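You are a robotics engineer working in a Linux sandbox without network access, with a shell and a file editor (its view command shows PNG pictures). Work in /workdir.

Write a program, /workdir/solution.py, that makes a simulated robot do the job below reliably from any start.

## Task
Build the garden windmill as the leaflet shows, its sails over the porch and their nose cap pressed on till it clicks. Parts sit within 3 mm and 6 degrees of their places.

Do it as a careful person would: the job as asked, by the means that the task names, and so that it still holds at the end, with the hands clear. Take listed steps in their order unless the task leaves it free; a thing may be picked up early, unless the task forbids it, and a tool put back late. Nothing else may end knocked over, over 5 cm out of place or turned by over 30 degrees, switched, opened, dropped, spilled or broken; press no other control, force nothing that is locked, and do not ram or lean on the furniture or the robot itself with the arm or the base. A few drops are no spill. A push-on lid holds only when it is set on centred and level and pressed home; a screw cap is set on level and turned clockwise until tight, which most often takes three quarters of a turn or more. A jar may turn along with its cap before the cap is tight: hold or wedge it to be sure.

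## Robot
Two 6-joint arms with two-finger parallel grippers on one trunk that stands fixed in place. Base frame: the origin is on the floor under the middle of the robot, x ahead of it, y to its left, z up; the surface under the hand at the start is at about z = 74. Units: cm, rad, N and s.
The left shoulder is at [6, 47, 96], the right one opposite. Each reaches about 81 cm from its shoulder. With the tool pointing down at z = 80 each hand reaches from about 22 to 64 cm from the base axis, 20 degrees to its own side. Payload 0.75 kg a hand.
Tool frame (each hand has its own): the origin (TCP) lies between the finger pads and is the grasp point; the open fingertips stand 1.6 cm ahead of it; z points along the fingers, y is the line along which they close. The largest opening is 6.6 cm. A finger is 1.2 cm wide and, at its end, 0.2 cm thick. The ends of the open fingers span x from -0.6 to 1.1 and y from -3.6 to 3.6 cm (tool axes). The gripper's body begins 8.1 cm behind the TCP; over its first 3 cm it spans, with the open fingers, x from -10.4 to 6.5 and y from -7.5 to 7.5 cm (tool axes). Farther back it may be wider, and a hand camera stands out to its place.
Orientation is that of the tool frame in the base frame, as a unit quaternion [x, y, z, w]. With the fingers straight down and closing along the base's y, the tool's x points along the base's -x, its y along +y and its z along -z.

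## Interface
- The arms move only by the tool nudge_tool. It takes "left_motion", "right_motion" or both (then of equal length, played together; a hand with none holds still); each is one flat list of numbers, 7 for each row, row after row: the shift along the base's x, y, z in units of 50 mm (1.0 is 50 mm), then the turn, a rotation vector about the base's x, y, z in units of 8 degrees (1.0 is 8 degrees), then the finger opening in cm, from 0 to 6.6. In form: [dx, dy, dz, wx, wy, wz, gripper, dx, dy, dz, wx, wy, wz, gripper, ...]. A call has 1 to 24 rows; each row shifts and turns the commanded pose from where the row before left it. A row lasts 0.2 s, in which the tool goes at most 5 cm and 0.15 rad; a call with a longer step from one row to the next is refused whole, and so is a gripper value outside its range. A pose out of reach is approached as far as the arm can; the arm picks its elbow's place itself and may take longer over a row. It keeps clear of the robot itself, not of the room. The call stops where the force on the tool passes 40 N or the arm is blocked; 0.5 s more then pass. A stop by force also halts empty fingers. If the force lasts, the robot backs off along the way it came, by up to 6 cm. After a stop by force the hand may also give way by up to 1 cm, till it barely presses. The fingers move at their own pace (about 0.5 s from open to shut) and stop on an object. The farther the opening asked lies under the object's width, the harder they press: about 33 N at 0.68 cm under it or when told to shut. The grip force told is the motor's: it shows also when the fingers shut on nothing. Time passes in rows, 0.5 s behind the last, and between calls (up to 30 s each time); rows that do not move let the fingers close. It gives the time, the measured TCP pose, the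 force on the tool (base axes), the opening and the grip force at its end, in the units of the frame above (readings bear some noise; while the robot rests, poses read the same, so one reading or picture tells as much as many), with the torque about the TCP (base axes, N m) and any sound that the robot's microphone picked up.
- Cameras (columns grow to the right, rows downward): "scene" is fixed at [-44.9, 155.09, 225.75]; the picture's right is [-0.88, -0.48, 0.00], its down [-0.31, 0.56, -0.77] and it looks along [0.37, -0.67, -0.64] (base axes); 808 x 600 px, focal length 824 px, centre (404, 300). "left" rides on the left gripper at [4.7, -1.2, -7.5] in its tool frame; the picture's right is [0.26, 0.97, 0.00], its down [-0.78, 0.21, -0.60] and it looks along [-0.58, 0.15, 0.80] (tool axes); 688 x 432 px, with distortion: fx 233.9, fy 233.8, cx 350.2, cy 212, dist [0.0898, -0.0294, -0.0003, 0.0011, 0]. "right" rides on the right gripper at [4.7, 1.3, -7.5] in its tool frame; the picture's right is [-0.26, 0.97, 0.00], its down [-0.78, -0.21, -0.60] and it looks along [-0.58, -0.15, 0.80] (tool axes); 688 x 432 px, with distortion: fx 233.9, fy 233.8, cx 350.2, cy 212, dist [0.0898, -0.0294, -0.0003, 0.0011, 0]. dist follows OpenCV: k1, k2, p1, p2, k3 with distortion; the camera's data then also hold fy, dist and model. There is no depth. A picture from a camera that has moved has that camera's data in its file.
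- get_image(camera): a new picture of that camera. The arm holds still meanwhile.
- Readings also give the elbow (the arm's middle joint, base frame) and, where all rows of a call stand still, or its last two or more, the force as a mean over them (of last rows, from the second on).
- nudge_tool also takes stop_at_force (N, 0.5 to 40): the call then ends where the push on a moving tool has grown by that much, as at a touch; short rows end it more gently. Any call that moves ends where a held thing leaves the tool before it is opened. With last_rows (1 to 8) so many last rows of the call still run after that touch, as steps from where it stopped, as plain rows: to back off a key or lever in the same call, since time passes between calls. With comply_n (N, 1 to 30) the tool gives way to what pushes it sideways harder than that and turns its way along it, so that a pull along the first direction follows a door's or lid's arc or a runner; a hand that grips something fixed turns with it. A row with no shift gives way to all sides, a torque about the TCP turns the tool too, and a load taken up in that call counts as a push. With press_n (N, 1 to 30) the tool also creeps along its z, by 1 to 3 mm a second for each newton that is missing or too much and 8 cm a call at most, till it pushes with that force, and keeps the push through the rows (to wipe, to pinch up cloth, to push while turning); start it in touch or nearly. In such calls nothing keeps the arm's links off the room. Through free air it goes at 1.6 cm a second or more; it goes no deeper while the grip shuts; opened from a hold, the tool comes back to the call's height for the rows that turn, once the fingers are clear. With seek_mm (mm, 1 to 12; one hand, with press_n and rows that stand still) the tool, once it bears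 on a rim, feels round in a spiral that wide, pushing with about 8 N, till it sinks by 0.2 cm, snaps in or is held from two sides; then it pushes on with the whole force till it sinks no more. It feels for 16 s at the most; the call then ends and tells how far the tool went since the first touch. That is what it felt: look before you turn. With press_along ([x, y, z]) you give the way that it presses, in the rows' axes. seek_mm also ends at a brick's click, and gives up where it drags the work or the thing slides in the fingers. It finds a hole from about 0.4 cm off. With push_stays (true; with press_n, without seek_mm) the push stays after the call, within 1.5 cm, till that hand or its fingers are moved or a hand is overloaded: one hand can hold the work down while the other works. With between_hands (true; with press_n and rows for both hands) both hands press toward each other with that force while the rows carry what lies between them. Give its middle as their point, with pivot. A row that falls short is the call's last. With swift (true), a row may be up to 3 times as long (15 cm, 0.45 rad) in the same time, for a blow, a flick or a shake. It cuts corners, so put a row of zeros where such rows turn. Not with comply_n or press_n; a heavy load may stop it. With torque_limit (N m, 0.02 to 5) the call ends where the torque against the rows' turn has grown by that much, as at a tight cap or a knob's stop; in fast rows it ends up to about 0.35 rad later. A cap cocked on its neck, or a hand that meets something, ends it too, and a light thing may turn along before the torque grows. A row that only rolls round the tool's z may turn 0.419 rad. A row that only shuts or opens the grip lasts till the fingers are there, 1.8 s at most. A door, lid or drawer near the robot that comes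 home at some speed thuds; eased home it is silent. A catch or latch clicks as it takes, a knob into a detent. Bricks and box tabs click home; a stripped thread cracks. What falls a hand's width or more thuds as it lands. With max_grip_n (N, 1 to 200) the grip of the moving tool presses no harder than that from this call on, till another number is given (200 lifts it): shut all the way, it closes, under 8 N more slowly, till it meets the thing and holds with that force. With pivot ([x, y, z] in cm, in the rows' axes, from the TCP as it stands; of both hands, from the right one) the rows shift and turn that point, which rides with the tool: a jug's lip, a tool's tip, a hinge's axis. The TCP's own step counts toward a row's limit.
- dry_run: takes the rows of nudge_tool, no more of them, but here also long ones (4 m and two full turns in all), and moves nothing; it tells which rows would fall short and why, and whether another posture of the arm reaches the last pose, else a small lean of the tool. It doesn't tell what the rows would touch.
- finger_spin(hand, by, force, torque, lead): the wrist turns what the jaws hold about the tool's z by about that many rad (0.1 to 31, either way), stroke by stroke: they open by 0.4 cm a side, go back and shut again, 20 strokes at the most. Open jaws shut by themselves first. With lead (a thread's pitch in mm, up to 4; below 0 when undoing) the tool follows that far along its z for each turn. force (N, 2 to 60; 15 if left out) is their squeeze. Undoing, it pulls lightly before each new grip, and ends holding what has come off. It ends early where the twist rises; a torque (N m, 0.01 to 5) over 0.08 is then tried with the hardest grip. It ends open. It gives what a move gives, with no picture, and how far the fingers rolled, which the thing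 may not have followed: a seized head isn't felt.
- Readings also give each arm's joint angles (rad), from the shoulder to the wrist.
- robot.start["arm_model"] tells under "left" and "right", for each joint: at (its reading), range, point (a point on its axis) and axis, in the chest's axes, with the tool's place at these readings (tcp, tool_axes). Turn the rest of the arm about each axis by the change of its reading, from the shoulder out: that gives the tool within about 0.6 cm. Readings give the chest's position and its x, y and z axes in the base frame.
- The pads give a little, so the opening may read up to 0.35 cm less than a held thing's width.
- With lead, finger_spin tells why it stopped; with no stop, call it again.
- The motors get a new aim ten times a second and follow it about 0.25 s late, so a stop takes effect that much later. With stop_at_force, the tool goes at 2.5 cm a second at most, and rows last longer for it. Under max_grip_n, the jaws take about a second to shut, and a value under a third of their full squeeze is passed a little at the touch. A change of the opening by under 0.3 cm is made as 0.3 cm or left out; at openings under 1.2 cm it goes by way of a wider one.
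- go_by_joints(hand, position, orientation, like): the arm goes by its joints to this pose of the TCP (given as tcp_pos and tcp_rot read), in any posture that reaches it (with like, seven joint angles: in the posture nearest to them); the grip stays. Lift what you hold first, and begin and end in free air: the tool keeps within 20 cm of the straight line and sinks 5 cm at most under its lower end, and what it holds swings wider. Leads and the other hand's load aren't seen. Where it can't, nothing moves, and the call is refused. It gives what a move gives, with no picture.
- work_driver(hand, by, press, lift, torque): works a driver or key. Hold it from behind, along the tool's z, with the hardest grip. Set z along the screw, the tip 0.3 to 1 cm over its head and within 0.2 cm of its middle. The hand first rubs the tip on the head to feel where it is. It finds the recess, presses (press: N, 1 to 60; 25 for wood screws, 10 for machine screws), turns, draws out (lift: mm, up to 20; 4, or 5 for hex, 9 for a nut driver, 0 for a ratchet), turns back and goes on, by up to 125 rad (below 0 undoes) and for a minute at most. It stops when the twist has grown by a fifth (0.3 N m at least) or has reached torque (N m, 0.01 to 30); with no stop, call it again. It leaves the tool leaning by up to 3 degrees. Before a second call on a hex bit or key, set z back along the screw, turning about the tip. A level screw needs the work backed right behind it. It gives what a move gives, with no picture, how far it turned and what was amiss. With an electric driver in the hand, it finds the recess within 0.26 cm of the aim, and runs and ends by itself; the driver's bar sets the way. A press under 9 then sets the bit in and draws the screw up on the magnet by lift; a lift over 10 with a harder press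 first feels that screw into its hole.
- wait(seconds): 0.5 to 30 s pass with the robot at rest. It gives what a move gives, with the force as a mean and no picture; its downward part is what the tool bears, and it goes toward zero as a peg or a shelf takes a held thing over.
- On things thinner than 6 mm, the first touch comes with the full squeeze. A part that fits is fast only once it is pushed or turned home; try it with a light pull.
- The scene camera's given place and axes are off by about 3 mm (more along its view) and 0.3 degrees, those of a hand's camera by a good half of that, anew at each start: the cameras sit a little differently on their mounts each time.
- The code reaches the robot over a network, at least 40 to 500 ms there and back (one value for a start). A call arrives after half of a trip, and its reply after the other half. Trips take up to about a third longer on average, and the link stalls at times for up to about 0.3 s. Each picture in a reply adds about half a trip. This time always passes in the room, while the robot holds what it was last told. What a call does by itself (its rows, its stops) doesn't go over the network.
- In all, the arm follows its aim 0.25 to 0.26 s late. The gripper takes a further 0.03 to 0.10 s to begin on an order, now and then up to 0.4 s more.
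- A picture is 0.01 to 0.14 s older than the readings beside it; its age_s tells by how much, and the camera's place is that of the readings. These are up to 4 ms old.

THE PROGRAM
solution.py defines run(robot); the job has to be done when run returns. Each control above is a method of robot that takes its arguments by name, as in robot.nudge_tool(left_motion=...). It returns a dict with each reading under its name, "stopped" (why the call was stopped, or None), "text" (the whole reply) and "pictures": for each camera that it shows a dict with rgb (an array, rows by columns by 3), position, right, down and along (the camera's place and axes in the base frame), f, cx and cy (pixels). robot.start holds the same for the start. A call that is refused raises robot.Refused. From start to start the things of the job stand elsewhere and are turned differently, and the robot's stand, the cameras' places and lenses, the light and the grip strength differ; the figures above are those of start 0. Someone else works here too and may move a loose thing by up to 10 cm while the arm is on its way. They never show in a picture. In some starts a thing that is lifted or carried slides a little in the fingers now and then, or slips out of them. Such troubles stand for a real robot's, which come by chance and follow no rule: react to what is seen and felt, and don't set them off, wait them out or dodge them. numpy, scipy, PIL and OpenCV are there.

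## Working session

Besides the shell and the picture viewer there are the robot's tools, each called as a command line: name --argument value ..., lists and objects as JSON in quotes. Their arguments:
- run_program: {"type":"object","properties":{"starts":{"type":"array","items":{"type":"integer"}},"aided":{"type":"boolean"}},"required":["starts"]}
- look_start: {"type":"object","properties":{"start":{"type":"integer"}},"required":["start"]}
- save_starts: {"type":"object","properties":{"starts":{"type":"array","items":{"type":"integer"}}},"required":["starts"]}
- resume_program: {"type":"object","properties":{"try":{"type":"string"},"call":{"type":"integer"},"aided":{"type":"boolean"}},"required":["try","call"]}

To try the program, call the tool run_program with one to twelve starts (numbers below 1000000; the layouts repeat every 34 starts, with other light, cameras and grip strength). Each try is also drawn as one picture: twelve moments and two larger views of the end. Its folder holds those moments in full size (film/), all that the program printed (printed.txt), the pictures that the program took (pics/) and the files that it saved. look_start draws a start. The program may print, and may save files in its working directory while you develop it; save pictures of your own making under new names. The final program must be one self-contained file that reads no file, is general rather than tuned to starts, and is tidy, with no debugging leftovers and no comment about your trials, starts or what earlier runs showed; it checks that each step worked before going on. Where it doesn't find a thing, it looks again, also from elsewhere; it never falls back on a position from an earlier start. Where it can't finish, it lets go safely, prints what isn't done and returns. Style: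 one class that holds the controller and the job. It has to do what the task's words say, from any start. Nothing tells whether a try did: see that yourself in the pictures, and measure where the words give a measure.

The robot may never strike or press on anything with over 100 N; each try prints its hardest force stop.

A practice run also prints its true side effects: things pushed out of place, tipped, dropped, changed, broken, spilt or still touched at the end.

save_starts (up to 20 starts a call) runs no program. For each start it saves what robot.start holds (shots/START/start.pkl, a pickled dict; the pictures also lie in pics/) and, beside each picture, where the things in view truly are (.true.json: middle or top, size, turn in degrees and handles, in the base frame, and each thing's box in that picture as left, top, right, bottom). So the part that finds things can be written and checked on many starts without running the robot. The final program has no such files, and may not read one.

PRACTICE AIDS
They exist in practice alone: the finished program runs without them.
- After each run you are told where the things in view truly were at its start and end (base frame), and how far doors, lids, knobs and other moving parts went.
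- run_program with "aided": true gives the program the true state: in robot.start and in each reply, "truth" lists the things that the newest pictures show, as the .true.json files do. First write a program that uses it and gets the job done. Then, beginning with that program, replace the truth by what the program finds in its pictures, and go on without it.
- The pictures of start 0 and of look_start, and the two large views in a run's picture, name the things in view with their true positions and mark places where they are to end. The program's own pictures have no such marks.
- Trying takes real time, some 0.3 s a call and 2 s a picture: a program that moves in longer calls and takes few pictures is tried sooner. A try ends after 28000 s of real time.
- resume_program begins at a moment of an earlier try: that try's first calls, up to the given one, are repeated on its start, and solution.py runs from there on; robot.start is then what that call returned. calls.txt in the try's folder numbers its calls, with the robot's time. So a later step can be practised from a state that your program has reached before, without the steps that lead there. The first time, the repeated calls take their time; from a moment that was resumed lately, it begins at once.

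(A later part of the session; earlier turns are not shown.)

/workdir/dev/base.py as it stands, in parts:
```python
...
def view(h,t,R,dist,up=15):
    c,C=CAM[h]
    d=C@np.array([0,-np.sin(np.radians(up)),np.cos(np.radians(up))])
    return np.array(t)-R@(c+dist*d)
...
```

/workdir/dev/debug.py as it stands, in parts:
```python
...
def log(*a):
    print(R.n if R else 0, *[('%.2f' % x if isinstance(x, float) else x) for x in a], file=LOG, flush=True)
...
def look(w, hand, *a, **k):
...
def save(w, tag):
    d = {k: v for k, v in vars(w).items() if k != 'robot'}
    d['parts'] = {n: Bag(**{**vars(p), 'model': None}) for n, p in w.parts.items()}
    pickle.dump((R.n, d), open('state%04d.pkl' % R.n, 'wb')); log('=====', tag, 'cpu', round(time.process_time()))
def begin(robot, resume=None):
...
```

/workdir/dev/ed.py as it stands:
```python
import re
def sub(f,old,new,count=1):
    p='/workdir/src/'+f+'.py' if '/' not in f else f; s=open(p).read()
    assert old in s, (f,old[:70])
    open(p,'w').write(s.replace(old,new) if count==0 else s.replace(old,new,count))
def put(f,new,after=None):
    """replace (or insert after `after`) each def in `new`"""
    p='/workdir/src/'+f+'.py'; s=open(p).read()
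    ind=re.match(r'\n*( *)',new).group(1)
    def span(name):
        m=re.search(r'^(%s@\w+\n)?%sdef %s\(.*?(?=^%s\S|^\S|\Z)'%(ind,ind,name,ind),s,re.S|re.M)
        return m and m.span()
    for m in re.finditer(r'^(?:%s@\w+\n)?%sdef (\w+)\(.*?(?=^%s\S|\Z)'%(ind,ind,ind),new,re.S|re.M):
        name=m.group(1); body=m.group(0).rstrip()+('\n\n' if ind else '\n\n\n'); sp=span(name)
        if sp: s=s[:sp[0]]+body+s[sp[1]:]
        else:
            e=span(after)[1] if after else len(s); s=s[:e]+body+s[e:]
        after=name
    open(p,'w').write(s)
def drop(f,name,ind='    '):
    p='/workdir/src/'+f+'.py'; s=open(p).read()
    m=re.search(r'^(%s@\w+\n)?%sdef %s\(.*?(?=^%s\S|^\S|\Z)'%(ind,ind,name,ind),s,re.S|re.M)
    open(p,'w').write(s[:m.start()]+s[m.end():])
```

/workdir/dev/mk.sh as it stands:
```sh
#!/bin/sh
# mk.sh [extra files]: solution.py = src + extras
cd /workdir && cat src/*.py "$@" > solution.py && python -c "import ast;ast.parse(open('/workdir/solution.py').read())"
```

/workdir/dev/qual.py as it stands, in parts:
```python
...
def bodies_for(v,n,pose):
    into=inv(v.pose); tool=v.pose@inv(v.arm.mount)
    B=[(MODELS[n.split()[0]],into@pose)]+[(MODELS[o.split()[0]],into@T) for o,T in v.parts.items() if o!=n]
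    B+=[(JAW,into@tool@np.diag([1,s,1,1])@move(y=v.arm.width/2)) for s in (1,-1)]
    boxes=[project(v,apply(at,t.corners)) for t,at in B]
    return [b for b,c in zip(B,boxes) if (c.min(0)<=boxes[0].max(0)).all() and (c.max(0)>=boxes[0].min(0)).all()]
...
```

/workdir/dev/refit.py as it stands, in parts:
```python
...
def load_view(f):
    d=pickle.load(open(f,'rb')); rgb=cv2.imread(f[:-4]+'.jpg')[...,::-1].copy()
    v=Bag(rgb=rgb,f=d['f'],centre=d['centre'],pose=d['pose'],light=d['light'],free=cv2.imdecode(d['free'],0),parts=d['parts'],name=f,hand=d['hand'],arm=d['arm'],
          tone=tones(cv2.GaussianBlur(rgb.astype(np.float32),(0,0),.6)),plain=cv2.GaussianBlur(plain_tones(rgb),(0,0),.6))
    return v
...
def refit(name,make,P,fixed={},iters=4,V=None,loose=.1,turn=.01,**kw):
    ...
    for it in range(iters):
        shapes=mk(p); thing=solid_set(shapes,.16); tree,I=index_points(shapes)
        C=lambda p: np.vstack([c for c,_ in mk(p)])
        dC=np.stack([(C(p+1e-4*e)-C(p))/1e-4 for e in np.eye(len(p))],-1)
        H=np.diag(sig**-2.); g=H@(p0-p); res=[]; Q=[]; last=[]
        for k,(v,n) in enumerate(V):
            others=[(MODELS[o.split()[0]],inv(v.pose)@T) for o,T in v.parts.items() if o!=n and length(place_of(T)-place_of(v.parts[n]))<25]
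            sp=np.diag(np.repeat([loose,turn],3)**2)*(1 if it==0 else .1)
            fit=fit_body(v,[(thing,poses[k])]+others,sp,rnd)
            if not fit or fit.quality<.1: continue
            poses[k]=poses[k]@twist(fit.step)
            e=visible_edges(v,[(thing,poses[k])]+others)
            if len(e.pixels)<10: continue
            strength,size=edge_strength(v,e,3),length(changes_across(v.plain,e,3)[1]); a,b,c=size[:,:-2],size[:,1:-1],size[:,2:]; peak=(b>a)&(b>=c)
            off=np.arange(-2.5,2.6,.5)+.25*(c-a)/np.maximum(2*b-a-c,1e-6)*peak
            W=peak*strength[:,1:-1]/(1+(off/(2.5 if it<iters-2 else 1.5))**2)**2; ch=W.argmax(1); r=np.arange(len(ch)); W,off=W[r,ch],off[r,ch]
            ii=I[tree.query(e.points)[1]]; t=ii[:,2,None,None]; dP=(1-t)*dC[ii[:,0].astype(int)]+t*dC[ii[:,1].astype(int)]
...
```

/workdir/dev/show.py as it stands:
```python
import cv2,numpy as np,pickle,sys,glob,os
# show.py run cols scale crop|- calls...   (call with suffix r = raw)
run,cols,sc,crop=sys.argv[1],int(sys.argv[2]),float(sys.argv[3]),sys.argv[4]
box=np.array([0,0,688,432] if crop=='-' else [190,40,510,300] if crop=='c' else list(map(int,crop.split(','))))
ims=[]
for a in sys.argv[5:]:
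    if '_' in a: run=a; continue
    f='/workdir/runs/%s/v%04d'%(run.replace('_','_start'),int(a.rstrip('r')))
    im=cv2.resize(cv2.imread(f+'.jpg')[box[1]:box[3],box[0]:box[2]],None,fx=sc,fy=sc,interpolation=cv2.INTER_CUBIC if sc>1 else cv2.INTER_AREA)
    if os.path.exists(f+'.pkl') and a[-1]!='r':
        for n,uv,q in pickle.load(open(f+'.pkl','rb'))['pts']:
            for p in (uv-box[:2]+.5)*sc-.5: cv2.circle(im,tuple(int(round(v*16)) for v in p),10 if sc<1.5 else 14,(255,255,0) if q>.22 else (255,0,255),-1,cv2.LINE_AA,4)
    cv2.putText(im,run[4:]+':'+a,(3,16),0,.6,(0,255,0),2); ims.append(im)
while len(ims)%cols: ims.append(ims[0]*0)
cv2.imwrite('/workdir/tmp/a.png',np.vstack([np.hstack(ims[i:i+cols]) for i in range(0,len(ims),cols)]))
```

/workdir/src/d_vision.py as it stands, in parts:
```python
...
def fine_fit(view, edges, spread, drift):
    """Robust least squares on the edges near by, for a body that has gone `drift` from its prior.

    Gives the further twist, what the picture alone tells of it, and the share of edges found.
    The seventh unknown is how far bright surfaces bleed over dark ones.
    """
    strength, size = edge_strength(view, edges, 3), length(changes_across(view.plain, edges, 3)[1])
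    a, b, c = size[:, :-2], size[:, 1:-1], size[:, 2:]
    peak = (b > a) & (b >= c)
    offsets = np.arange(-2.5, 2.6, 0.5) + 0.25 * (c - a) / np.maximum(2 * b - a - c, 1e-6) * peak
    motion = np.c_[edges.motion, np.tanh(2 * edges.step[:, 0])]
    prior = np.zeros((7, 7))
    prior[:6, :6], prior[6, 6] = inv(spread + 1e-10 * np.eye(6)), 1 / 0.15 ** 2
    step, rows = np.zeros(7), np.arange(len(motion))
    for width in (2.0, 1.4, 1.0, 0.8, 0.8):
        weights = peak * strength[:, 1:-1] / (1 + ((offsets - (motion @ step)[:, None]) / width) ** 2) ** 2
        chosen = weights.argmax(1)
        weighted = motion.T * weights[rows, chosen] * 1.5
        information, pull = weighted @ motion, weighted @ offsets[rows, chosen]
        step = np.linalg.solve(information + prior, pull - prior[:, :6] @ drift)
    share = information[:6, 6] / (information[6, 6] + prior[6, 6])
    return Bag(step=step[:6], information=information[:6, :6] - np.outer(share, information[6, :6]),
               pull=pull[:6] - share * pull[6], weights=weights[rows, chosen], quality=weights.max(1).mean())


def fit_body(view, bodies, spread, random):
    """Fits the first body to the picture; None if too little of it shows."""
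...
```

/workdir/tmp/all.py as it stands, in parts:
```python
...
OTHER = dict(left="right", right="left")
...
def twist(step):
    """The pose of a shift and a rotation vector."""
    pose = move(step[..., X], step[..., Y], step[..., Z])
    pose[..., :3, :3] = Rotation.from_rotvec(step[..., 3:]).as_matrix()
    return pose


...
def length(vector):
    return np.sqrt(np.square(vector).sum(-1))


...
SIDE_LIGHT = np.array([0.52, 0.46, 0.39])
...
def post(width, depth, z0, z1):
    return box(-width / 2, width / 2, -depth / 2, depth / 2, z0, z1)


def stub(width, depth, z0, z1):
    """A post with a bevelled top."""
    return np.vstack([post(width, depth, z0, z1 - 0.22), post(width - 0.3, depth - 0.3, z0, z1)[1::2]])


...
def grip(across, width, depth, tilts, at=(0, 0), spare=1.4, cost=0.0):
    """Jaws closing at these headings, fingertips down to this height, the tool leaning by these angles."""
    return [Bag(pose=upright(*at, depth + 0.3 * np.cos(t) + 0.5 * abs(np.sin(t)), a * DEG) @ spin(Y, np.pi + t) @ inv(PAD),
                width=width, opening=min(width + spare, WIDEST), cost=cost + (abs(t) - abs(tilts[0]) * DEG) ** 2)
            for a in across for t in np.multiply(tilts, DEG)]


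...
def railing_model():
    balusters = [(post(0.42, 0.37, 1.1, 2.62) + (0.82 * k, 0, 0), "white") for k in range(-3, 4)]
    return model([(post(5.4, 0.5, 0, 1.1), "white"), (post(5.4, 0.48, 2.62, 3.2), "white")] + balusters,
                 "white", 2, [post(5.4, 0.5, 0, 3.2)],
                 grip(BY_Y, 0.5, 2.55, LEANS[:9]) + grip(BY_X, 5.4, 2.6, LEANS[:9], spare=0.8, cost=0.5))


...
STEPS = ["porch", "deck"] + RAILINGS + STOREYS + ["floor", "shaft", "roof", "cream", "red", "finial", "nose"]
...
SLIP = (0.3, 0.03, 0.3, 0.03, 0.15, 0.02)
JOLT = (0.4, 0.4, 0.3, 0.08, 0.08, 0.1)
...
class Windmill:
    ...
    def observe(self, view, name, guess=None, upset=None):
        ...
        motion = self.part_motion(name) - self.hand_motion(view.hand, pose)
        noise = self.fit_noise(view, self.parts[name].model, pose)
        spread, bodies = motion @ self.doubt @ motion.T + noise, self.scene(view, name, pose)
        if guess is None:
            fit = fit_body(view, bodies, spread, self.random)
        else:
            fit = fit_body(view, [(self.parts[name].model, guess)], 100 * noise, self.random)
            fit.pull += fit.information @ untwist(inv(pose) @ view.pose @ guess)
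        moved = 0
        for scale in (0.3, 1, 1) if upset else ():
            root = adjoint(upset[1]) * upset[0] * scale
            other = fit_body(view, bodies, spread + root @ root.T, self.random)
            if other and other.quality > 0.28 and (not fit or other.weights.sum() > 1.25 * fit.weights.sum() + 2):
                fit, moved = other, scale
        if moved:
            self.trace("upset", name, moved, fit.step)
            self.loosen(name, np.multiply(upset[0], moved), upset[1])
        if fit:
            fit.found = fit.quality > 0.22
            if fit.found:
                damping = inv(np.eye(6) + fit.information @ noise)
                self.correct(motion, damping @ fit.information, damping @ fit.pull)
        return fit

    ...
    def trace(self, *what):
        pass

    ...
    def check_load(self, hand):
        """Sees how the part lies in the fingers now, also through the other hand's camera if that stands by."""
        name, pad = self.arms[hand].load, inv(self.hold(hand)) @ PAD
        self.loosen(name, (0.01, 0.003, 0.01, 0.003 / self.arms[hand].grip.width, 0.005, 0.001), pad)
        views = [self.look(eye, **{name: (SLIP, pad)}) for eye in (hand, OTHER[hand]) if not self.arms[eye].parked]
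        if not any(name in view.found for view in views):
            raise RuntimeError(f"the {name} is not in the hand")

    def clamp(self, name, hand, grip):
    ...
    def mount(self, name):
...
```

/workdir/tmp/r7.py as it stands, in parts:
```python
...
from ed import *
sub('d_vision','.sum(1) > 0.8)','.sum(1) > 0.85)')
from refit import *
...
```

View /workdir/tmp/a.png

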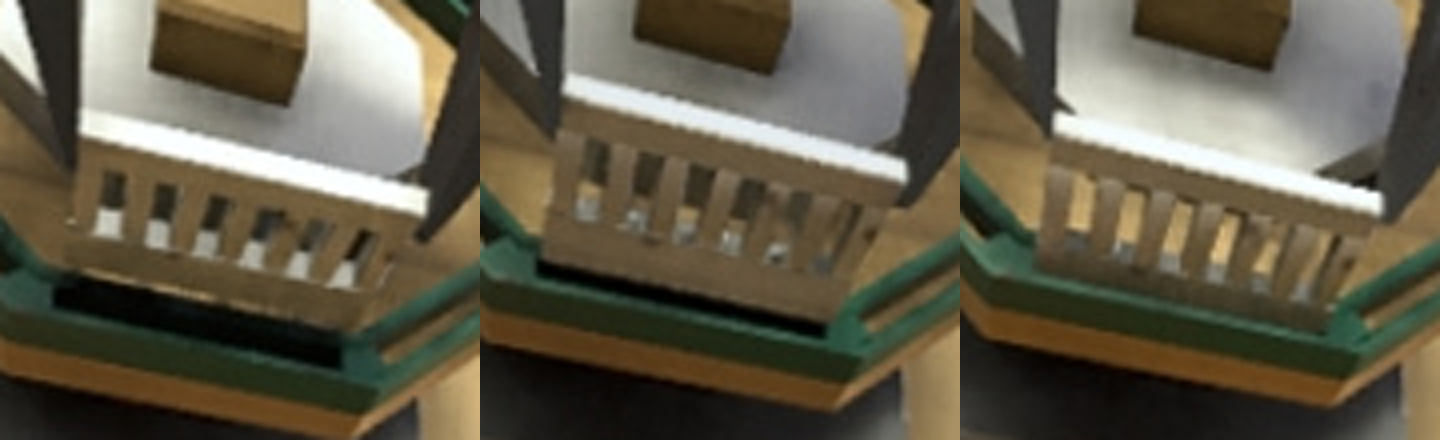

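```bash
cd /workdir/dev && python - <<'EOF'
from ed import *
sub('b_models','''[(post(5.4, 0.5, 0, 1.1), "white"),''','''[(stub(5.4, 0.5, -1.1, 0) * (1, 1, -1), "white"),''')
sub('b_models','spare=0.8, cost=0.5','spare=0.8, cost=1.5')
put('d_vision','''
def support(fit):
    """How much of a picture's edges a fit accounts for; an edge claimed twice counts once."""
    crowd = np.exp(-np.square(fit.pixels[:, None] - fit.pixels).sum(-1) / 8) @ fit.weights
    return (fit.weights ** 2 / (crowd + 1e-6)).sum()
''',after='fit_body')
sub('d_vision','quality=weights.max(1).mean())','quality=weights.max(1).mean(),\n               pixels=edges.pixels + offsets[rows, chosen, None] * edges.normals)')
sub('e_belief','other.weights.sum() > 1.25 * fit.weights.sum() + 2','support(other) > 1.25 * support(fit) + 2')
sub('e_belief','self.trace("upset", name, moved, fit.step)','self.trace("upset", name, moved, fit.step, support(fit), first and support(first))')
sub('e_belief','        moved = 0\n','        moved, first = 0, fit\n')
sub('h_job','''        views = [self.look(eye, **{name: (SLIP, pad)}) for eye in (hand, OTHER[hand]) if not self.arms[eye].parked]
        if not any(name in view.found for view in views):
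            raise RuntimeError(f"the {name} is not in the hand")
''','''        if self.arms[hand].width < self.arms[hand].grip.width - 0.35:
            raise RuntimeError(f"the {name} has left the hand")
        for eye in (hand, OTHER[hand]):
            if not self.arms[eye].parked:
                self.look(eye, **{name: (SLIP, pad)})
''')
EOF
python - <<'EOF'
from refit import *
def mk(p):
    bal=[(post(0.42,0.37,1.1,2.62)+(0.82*k,0,0),'white') for k in range(-3,4)]
    return [(np.vstack([post(5.4,.5,p.zb,1.1),post(5.1,.2,0,1)[::2]]),'white'),(post(5.4,.48,2.62,3.2),'white')]+bal
V=[(load_view('/workdir/runs/%s_start%s/v%04d.pkl'%a[:3]),'railing %d'%a[3]) for a in [('031',7,186,3),('031',7,190,3),('031',7,194,3),('031',7,198,3),('031',7,247,7),('031',7,249,7),('030',33,97,1),('030',33,95,1),('030',33,127,3),('030',33,131,3),('029',28,106,1)]]
refit('railing',mk,dict(zb=.2),V=V,iters=6)
EOF
cd .. && cat > tmp/exp.py <<'EOF'
def run(robot):
    w=begin(robot,['029_28_97','029_33_86','029_7_98'])
    for n in STEPS[2:-2]:
        save(w,n); R.watch=[n]
        try: w.mount(n)
        except RuntimeError as e:
            log('FAIL',n,e)
            if 'no hand' in str(e) and 'rail' in n: continue
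            break
EOF
dev/mk.sh dev/debug.py tmp/exp.py; cat > dev/lg.sh <<'EOF'
#!/bin/sh
# lg.sh RUN_START : one line per step
for r in "$@"; do echo "## $r"; awk '/=====/{if(s)print s; s=$1" "$3" "($4~/^[0-9]/?$4:"")":"} / plan /{s=s" "$(NF-3)" c"$(NF-2)" w"$(NF-1)" t"$NF" "} / hover /{s=s"h"} / lower /{s=s"."} / upset /{s=s"U"} / left .*(True|False)/{sub(/.*(True|False)/,"");s=s" "$0} /FAIL|NOTE|refused|Error|TROUBLE/{s=s"\n   "substr($0,1,150)"\n   "} END{print s}' /workdir/runs/$(echo $r | sed 's/_/_start/')/log.txt; done
EOF
chmod +x dev/lg.sh
```

```text
railing 11 views rms 0.45 q 0.385 bleed -0.01
railing 11 views rms 0.31 q 0.397 bleed 0.01
  zb=0.080(22)
```

resume_program --try "029_start33" --call 86 --aided true

```text
start 33: the program ran to its end; ended at 725 s after 549 calls; force stops 0; side effects: none; picture: runs/032_start33/film.png
truly, at the start (base frame, cm): windmill foot middle [48.9, -1.4, 77.6], turned -71.0 degrees; porch middle [31.1, -1.9, 75.9], turned 40.0 degrees; stage deck middle [55.5, 20.1, 75.6], turned -171.0 degrees; white railing middle [23.5, 19.0, 76.6], turned -89.0 degrees; white railing middle [23.7, 12.0, 76.6], turned -89.0 degrees; white railing middle [26.9, 19.1, 76.6], turned -89.0 degrees; white railing middle [27.1, 12.1, 76.6], turned -89.0 degrees; white railing middle [30.3, 19.1, 76.6], turned -89.0 degrees; white railing middle [30.5, 12.1, 76.6], turned -89.0 degrees; white railing middle [33.7, 19.2, 76.6], turned -89.0 degrees; white railing middle [33.9, 12.2, 76.6], turned -89.0 degrees; large thatched storey middle [48.4, 40.5, 76.9], turned 39.0 degrees; medium thatched storey middle [36.2, 35.9, 76.8], turned -71.0 degrees; small thatched storey middle [25.0, 38.8, 76.7], turned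 95.0 degrees; green cap floor middle [34.9, -20.0, 75.3], turned -169.0 degrees; windshaft middle [42.6, -43.7, 80.0], turned -48.0 degrees
truly, at the end (base frame, cm): windmill foot middle [48.9, -1.4, 77.6], turned -71.0 degrees; porch middle [43.5, -3.3, 77.3], turned -71.0 degrees; stage deck middle [48.9, -1.5, 81.4], turned 109.0 degrees; white railing middle [42.0, 1.9, 82.2], turned 65.0 degrees; white railing middle [46.3, 5.8, 82.2], turned -161.0 degrees; white railing middle [52.3, 5.5, 82.2], turned 154.0 degrees; white railing middle [56.2, 1.1, 82.2], turned -71.0 degrees; white railing middle [55.9, -4.8, 82.2], turned -115.0 degrees; white railing middle [51.4, -8.8, 82.2], turned -160.0 degrees; white railing middle [45.6, -8.4, 82.2], turned -26.0 degrees; white railing middle [41.7, -4.0, 82.2], turned -71.0 degrees; large thatched storey middle [49.0, -1.5, 84.5], turned 109.0 degrees; medium thatched storey middle [49.0, -1.4, 88.8], turned 109.0 degrees; small thatched storey middle [49.0, -1.4, 92.9], turned -161.0 degrees; green cap floor middle [49.1, -1.4, 95.5], turned -71.0 degrees; windshaft middle [46.8, -2.2, 96.8], turned 110.0 degrees
```

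```bash
cd /workdir; dev/lg.sh 032_33
```

```text
## 032_33
86 railing 1: left c0.47 w0.50 t-0.34 hh...  [-0.02 -0.06 -0.01 -0.02 -0.    0.01]
114 railing 2: left c0.96 w0.50 t-0.64 hhh......  [ 0.03 -0.03  0.02 -0.    0.   -0.01]
151 railing 3: right c0.65 w0.50 t-0.50 hh...  [-0.04 -0.   -0.   -0.   -0.    0.  ]
179 railing 4: right c1.40 w0.50 t0.64 hhhh....  [ 0.02 -0.06 -0.03 -0.03  0.    0.01]
214 railing 5: left c1.18 w0.50 t0.64 hhhh....hhh...h.....  [ 0.02 -0.05 -0.03 -0.01  0.   -0.  ]
284 railing 6: left c0.57 w0.50 t0.50 h...  [ 0.01 -0.04 -0.05 -0.02  0.   -0.01]
310 railing 7: left c0.27 w0.50 t0.17 hh...  [ 0.03 -0.1   0.   -0.02  0.   -0.  ]
337 railing 8: left c0.27 w0.50 t0.17 hh.....  [-0.05  0.07 -0.05  0.02 -0.    0.  ]
369 large : left c0.53 w3.00 t0.50 UUhhhh......  [ 0.04  0.03  0.02 -0.    0.   -0.  ]
404 medium : left c0.48 w3.00 t0.50 UUhhh........U  [-0.16  0.09  0.08 -0.    0.05 -0.  ]
439 small : left c0.63 w3.00 t0.64 hh......  [-0.01  0.06  0.06  0.01  0.    0.01]
468 floor : right c0.43 w3.70 t0.50 hh........  [ 0.09  0.1  -0.01  0.01 -0.01  0.  ]
499 shaft : right c0.31 w0.80 t-0.77 hhh.....  [ 0.05  0.06 -0.05  0.01 -0.05 -0.  ]
531 roof : right c0.46 w5.80 t0.50 h.....hhh......  [ 0.05  0.07  0.08 -0.   -0.01  0.  ]
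570 cream : right c0.09 w2.80 t-0.00 
   580 NOTE heard: thud, thud
   Uhh............  [ 0.03 -0.04 -0.04  0.   -0.   -0.  ]
635 red :
   635 FAIL red no hand can take the red to its place
   
```

View /workdir/runs/032_start33/film.png

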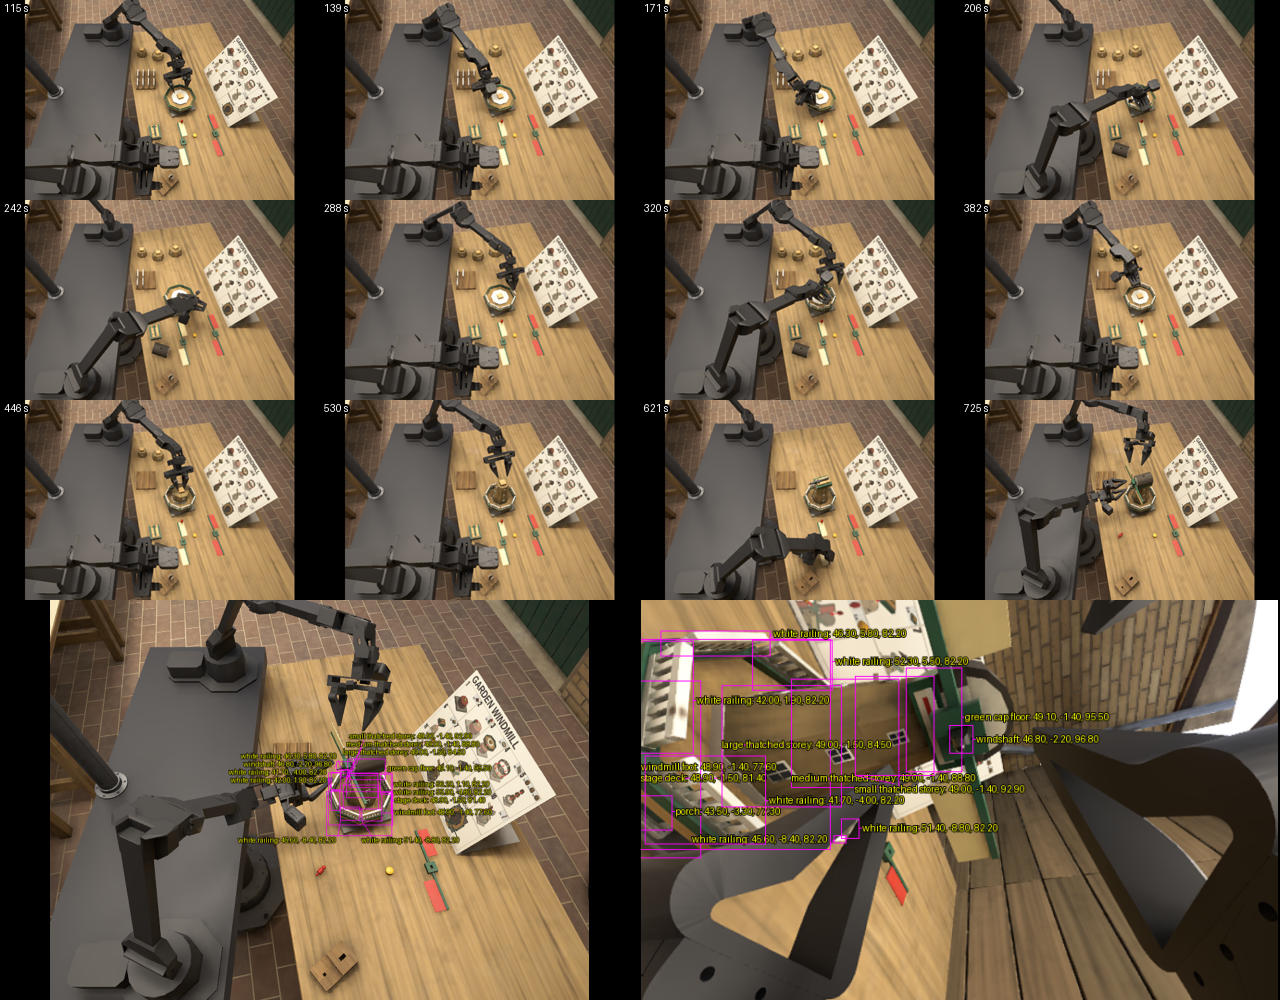

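```bash
cd /workdir && awk '$1>=369 && $1<=439' runs/032_start33/log.txt | cut -c1-150 | grep -v "look"; awk '$1>=570' runs/032_start33/log.txt | cut -c1-130 | grep -v look
```

```text
369     true  railing [42.0, 2.0, 82.2] 65.00 0 [80.6, 83.8] err [ 0.38 -0.84 -0.05]
369 left railing 8 True [-0.05  0.07 -0.05  0.02 -0.    0.  ]
369 ===== large cpu 29
369 plan large left 0.53 3.00 0.50
371 upset large 1 [-0.12 -0.02  0.44 -0.01  0.02 -0.01] 22.12 15.35
371     true d storey [48.4, 40.5, 76.9] 39.00 0 [74.0, 79.8] err [ 0.8  -0.85  0.42]
374     true d storey [48.4, 40.5, 76.9] 39.00 0 [74.0, 79.8] err [ 0.85 -0.88  0.08]
374 at grip [ 0.17 -0.04 -0.36 -0.02  0.01 -0.01]
377 upset large 0.30 [ 0.01 -0.11  0.01 -0.02 -0.01 -0.  ] 31.28 22.80
377     true d storey [48.5, 40.3, 80.6] 39.00 0 [77.6, 83.5] err [ 0.79 -0.8   0.06]
377 held 2.95 [-0.14  0.02  0.24  0.01  0.    0.  ]
380     true d storey [48.9, -1.6, 88.8] 109.00 1 [85.8, 91.8] err [ 0.35 -0.9   0.09]
384     true d storey [49.0, -1.5, 86.3] 109.00 1 [83.3, 89.3] err [ 0.35 -0.89  0.12]
384 hover [0.   0.   1.65] [ 0.17  0.13  1.9   0.01 -0.01 -0.  ] [-0.08 -0.06 -0.15]
387     true d storey [48.8, -1.5, 86.3] 109.00 1 [83.3, 89.2] err [ 0.35 -0.9   0.06]
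387 hover [0.   0.   1.65] [ 0.1  -0.1   1.84 -0.   -0.01 -0.  ] [-0.15 -0.01 -0.28]
390     true d storey [48.8, -1.5, 86.1] 109.00 1 [83.1, 89.1] err [ 0.38 -0.85  0.07]
390 hover [0.   0.   1.65] [ 0.07 -0.06  1.64 -0.   -0.01  0.  ] [-0.18  0.03 -0.3 ]
393     true d storey [48.8, -1.4, 86.1] 109.00 1 [83.2, 89.1] err [ 0.38 -0.88  0.12]
393 hover [0.   0.   1.65] [-0.   -0.02  1.7   0.   -0.01  0.  ] [-0.19  0.05 -0.35]
394 lower [-0.11  0.03  1.22 -0.   -0.01 -0.  ] [-0.  0.  0.]
395 lower [-0.    0.    0.75  0.   -0.01 -0.  ] [-0.  0.  0.]
396 lower [-0.01  0.05  0.46 -0.   -0.01  0.  ] [-0.  0.  0.]
397 lower [ 0.01  0.06  0.06 -0.   -0.01  0.  ] [-0.  0.  0.]
398 lower [ 0.11  0.03  0.03 -0.   -0.01 -0.  ] [-0.  0.  0.]
399 lower [ 0.18  0.07  0.02 -0.   -0.02  0.  ] [-0.  0.  0.]
404     true d storey [49.0, -1.5, 84.5] 109.00 0 [81.6, 87.4] err [ 0.32 -0.86  0.04]
404 left large True [ 0.04  0.03  0.02 -0.    0.   -0.  ]
404 ===== medium cpu 32
404 plan medium left 0.48 3.00 0.50
407 upset medium 0.30 [-0.01 -0.04  0.21 -0.01  0.   -0.01] 26.59 17.14
407     true d storey [36.2, 35.9, 76.8] -71.00 0 [74.0, 79.6] err [ 0.81 -0.67  0.17]
410     true d storey [36.2, 35.9, 76.8] -71.00 0 [74.0, 79.6] err [ 0.81 -0.66  0.24]
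410 at grip [-0.    0.07  0.    0.   -0.    0.  ]
413     true d storey [36.5, 36.0, 80.5] -71.00 0 [77.7, 83.3] err [ 0.79 -0.74  0.24]
413 held 2.92 [ 0.01  0.02 -0.12  0.01  0.   -0.  ]
416     true d storey [49.0, -1.5, 92.3] 110.00 4 [89.3, 95.4] err [ 0.34 -0.74  0.47]
420 upset medium 0.30 [ 0.33  0.04 -0.32  0.01 -0.07  0.  ] 67.75 45.71
420     true d storey [49.1, -1.7, 90.3] 110.00 4 [87.2, 93.4] err [ 0.3  -0.91  0.14]
420 hover [0.   0.   1.65] [ 0.45 -0.    1.6   0.   -0.07  0.01] [-0.07  0.04 -0.13]
423     true d storey [49.0, -1.4, 90.0] 109.00 0 [87.2, 92.8] err [ 0.31 -0.92  0.09]
423 hover [0.   0.   1.65] [-0.06 -0.01  1.24 -0.    0.   -0.  ] [-0.07  0.05  0.02]
426     true d storey [49.0, -1.5, 90.4] 109.00 0 [87.6, 93.2] err [ 0.34 -0.87  0.04]
426 hover [0.   0.   1.65] [ 0.02  0.    1.59 -0.   -0.01 -0.  ] [-0.09  0.06  0.07]
427 lower [-0.14  0.09  1.26 -0.   -0.    0.  ] [-0. -0.  0.]
428 lower [ 0.02  0.05  1.17 -0.   -0.01  0.  ] [-0. -0.  0.]
429 lower [-0.01  0.01  0.78 -0.   -0.   -0.  ] [-0. -0.  0.]
430 lower [-0.05  0.01  0.57 -0.   -0.   -0.  ] [-0. -0.  0.]
431 lower [-0.08  0.01  0.34  0.   -0.   -0.  ] [-0. -0.  0.]
432 lower [-0.1  -0.03  0.07 -0.   -0.   -0.  ] [-0. -0.  0.]
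433 lower [-0.04  0.02  0.06 -0.   -0.01  0.  ] [-0. -0.  0.]
434 lower [-0.02  0.03  0.05  0.   -0.01  0.  ] [-0. -0.  0.]
439 upset medium 1 [-0.16  0.09  0.08 -0.    0.05 -0.  ] 48.09 36.43
439     true d storey [49.0, -1.4, 88.8] 109.00 0 [86.0, 91.6] err [ 0.35 -0.88  0.09]
439 left medium True [-0.16  0.09  0.08 -0.    0.05 -0.  ]
439 ===== small cpu 34
439 plan small left 0.63 3.00 0.64
570     true cap roof [49.2, -1.3, 98.0] -71.00 0 [96.0, 100.1] err [ 0.26 -0.98  0.15]
570 left roof True [ 0.05  0.07  0.08 -0.   -0.01  0.  ]
570 ===== cream cpu 44
570 plan cream right 0.09 2.80 -0.00
576 at grip [ 0.   -0.06  0.08 -0.    0.    0.  ]
579 held 2.73 [-0.02  0.01 -0.16  0.   -0.   -0.  ]
580 NOTE heard: thud, thud
583 upset cream 0.30 [ 0.01  0.   -0.35 -0.   -0.05 -0.01] 89.87 42.02
591 hover [0.   0.   3.55] [-0.03  0.12  3.49  0.   -0.   -0.01] [ 0.04 -0.09 -0.  ]
595 hover [0.   0.   3.55] [ 0.   -0.    3.52  0.    0.    0.  ] [ 0.05 -0.09  0.01]
596 lower [ 0.16 -0.09  3.2   0.   -0.    0.  ] [0. 0. 0.]
599 lower [ 0.11 -0.1   2.88 -0.   -0.   -0.01] [-0.    0.01 -0.  ]
602 lower [0.03 0.   2.6  0.01 0.   0.  ] [-0.02  0.03 -0.01]
605 lower [ 0.03 -0.06  2.31  0.   -0.    0.  ] [-0.02  0.03 -0.02]
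608 lower [ 0.   -0.05  1.99  0.   -0.   -0.  ] [-0.02  0.04 -0.03]
611 lower [0.03 0.11 1.67 0.01 0.   0.  ] [-0.02  0.03 -0.03]
614 lower [ 0.13 -0.09  1.41 -0.    0.    0.  ] [-0.    0.   -0.04]
617 lower [ 0.11 -0.07  1.1   0.    0.   -0.  ] [-0.02  0.06 -0.05]
620 lower [ 0.04 -0.07  0.78  0.   -0.01  0.01] [ 0.02  0.06 -0.06]
623 lower [ 0.05 -0.06  0.49  0.    0.   -0.  ] [ 0.02  0.05 -0.05]
626 lower [ 0.07 -0.11  0.24  0.01 -0.   -0.01] [ 0.    0.11 -0.07]
629 lower [ 0.07 -0.09 -0.02  0.   -0.   -0.  ] [ 0.04  0.1  -0.07]
635 left cream True [ 0.03 -0.04 -0.04  0.   -0.   -0.  ]
635 ===== red cpu 61
635 FAIL red no hand can take the red to its place
```

```bash
cd /workdir
python dev/show.py 032_33 3 2 220,40,460,280 371r 407r 439r 371 407 439; cat dev/plan0.py | head -20
```

```text
from lib import *
L=pickle.load(open('/workdir/tmp/layouts.pkl','rb'))
def world(s):
    w=Windmill(Fake(s)); P,w.outline=L[s]
    for n,(p,on) in P.items(): w.parts[n]=Bag(model=MODELS[n.split()[0]],pose=p,hand=None,on=on,seated=False)
    for h in HANDS: w.arms[h].joints=PARKED
    return w
if __name__=='__main__':
  for s in range(34):
    w=world(s); t=time.time(); out=[]
    for k,n in enumerate(RAILINGS): w.seats[n]=('deck',SLOTS[k])
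    for n in STEPS:
        m=w.parts[n].model
        if n not in w.parts: continue
        turns=spin(Z,np.arange(m.turns)*2*np.pi/m.turns)
        p=w.choose(n,w.seat_of(n)@turns,w.entry(n)[:3,Z]*(RIMS[n.split()[0]][0]+2))
        out.append(p.hand[0]+str(min(9,int(p.cost*3))) if p else '--'); w.parts[n].pose=w.seat_of(n)
        if 'nose' not in w.parts and n=='finial': break
    print('%2d'%s,place_of(w.pose_of('foot'))[:2].round(),'%4d'%(yaw_of(w.pose_of('foot'))/DEG),*out,round(time.time()-t,1))
```

View /workdir/tmp/a.png

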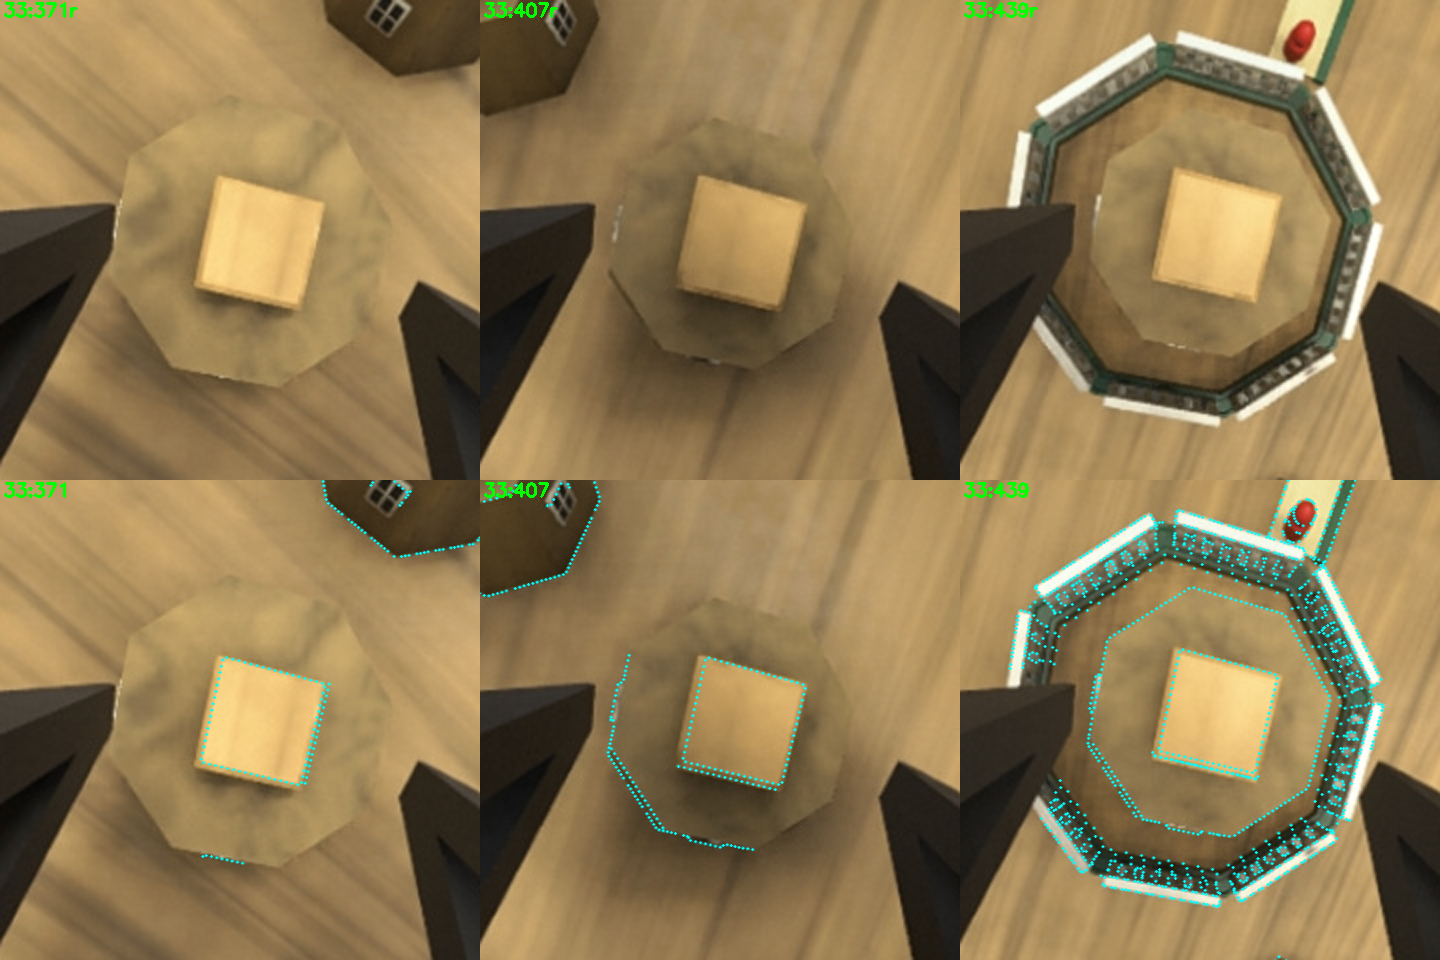

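```bash
cd /workdir/dev && cat > q3.py <<'EOF'
from qual import *
import lib
items=[(371,'large'),(374,'large'),(377,'large'),(384,'large'),(404,'large'),(407,'medium'),(410,'medium'),(413,'medium'),(426,'medium'),(439,'medium'),(441,'small'),(442,'small'),(468,'small')]
items=[(load_view('/workdir/runs/032_start33/v%04d.pkl'%c),n) for c,n in items if os.path.exists('/workdir/runs/032_start33/v%04d.pkl'%c)]
for p in (1,.6,.4,.3):
    def sh(hit,up):
        facing = np.where(hit.body < 0, 1, np.clip(hit.normal @ up, -0.2, 1))
        return hit.paint * (SIDE_LIGHT + (1 - SIDE_LIGHT) * (facing+(1-p)*1.5*np.maximum(facing,0)*(1-facing))[:, None]), facing
    lib.shaded=sh; o=[]
    for v,n in items:
        u=Bag(**{**vars(v),'free':(v.rgb.sum(-1)>0).astype(np.uint8)}) if v.arm.load==n else v
        f=fit_body(u,bodies_for(v,n,v.parts[n]),np.diag(np.square(JOLT))*.3,np.random.default_rng(0)); T=v.parts[n]@twist(f.step)
        o.append('%d/%d z%.2f t%.2f'%(f.quality*100,support(f),T[2,3],length(T[:2,2])))
    print(p,*o,sep=' | ')
EOF
python q3.py
```

```text
1 | 38/25 z74.91 t0.03 | 48/86 z74.02 t0.00 | 35/32 z77.89 t0.03 | 53/83 z83.49 t0.02 | 38/52 z81.64 t0.00 | 33/27 z74.29 t0.01 | 39/27 z74.66 t0.03 | 40/31 z77.98 t0.01 | 32/49 z87.64 t0.05 | 35/47 z86.06 t0.00 | 59/68 z74.04 t0.01 | 51/66 z90.28 t0.00
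0.6 | 36/30 z74.10 t0.01 | 47/84 z74.02 t0.00 | 55/53 z77.66 t0.01 | 54/92 z83.49 t0.02 | 43/68 z81.62 t0.00 | 40/45 z73.99 t0.01 | 57/56 z74.03 t0.02 | 51/52 z77.70 t0.02 | 42/70 z87.64 t0.00 | 45/70 z86.06 t0.01 | 59/77 z74.01 t0.00 | 52/73 z90.27 t0.00
0.4 | 37/28 z74.16 t0.02 | 48/85 z74.02 t0.00 | 53/51 z77.66 t0.00 | 54/92 z83.49 t0.02 | 42/68 z81.62 t0.00 | 36/40 z74.00 t0.01 | 57/55 z74.03 t0.02 | 51/51 z77.70 t0.02 | 42/68 z87.63 t0.00 | 45/69 z86.06 t0.01 | 59/78 z74.01 t0.00 | 53/74 z90.27 t0.00
0.3 | 57/37 z74.04 t0.01 | 48/85 z74.02 t0.00 | 54/52 z77.66 t0.00 | 54/92 z83.49 t0.02 | 46/67 z81.62 t0.00 | 49/40 z73.97 t0.01 | 58/46 z74.04 t0.01 | 48/39 z77.72 t0.01 | 42/67 z87.63 t0.00 | 45/67 z86.06 t0.01 | 62/70 z73.98 t0.00 | 57/71 z90.27 t0.00
```

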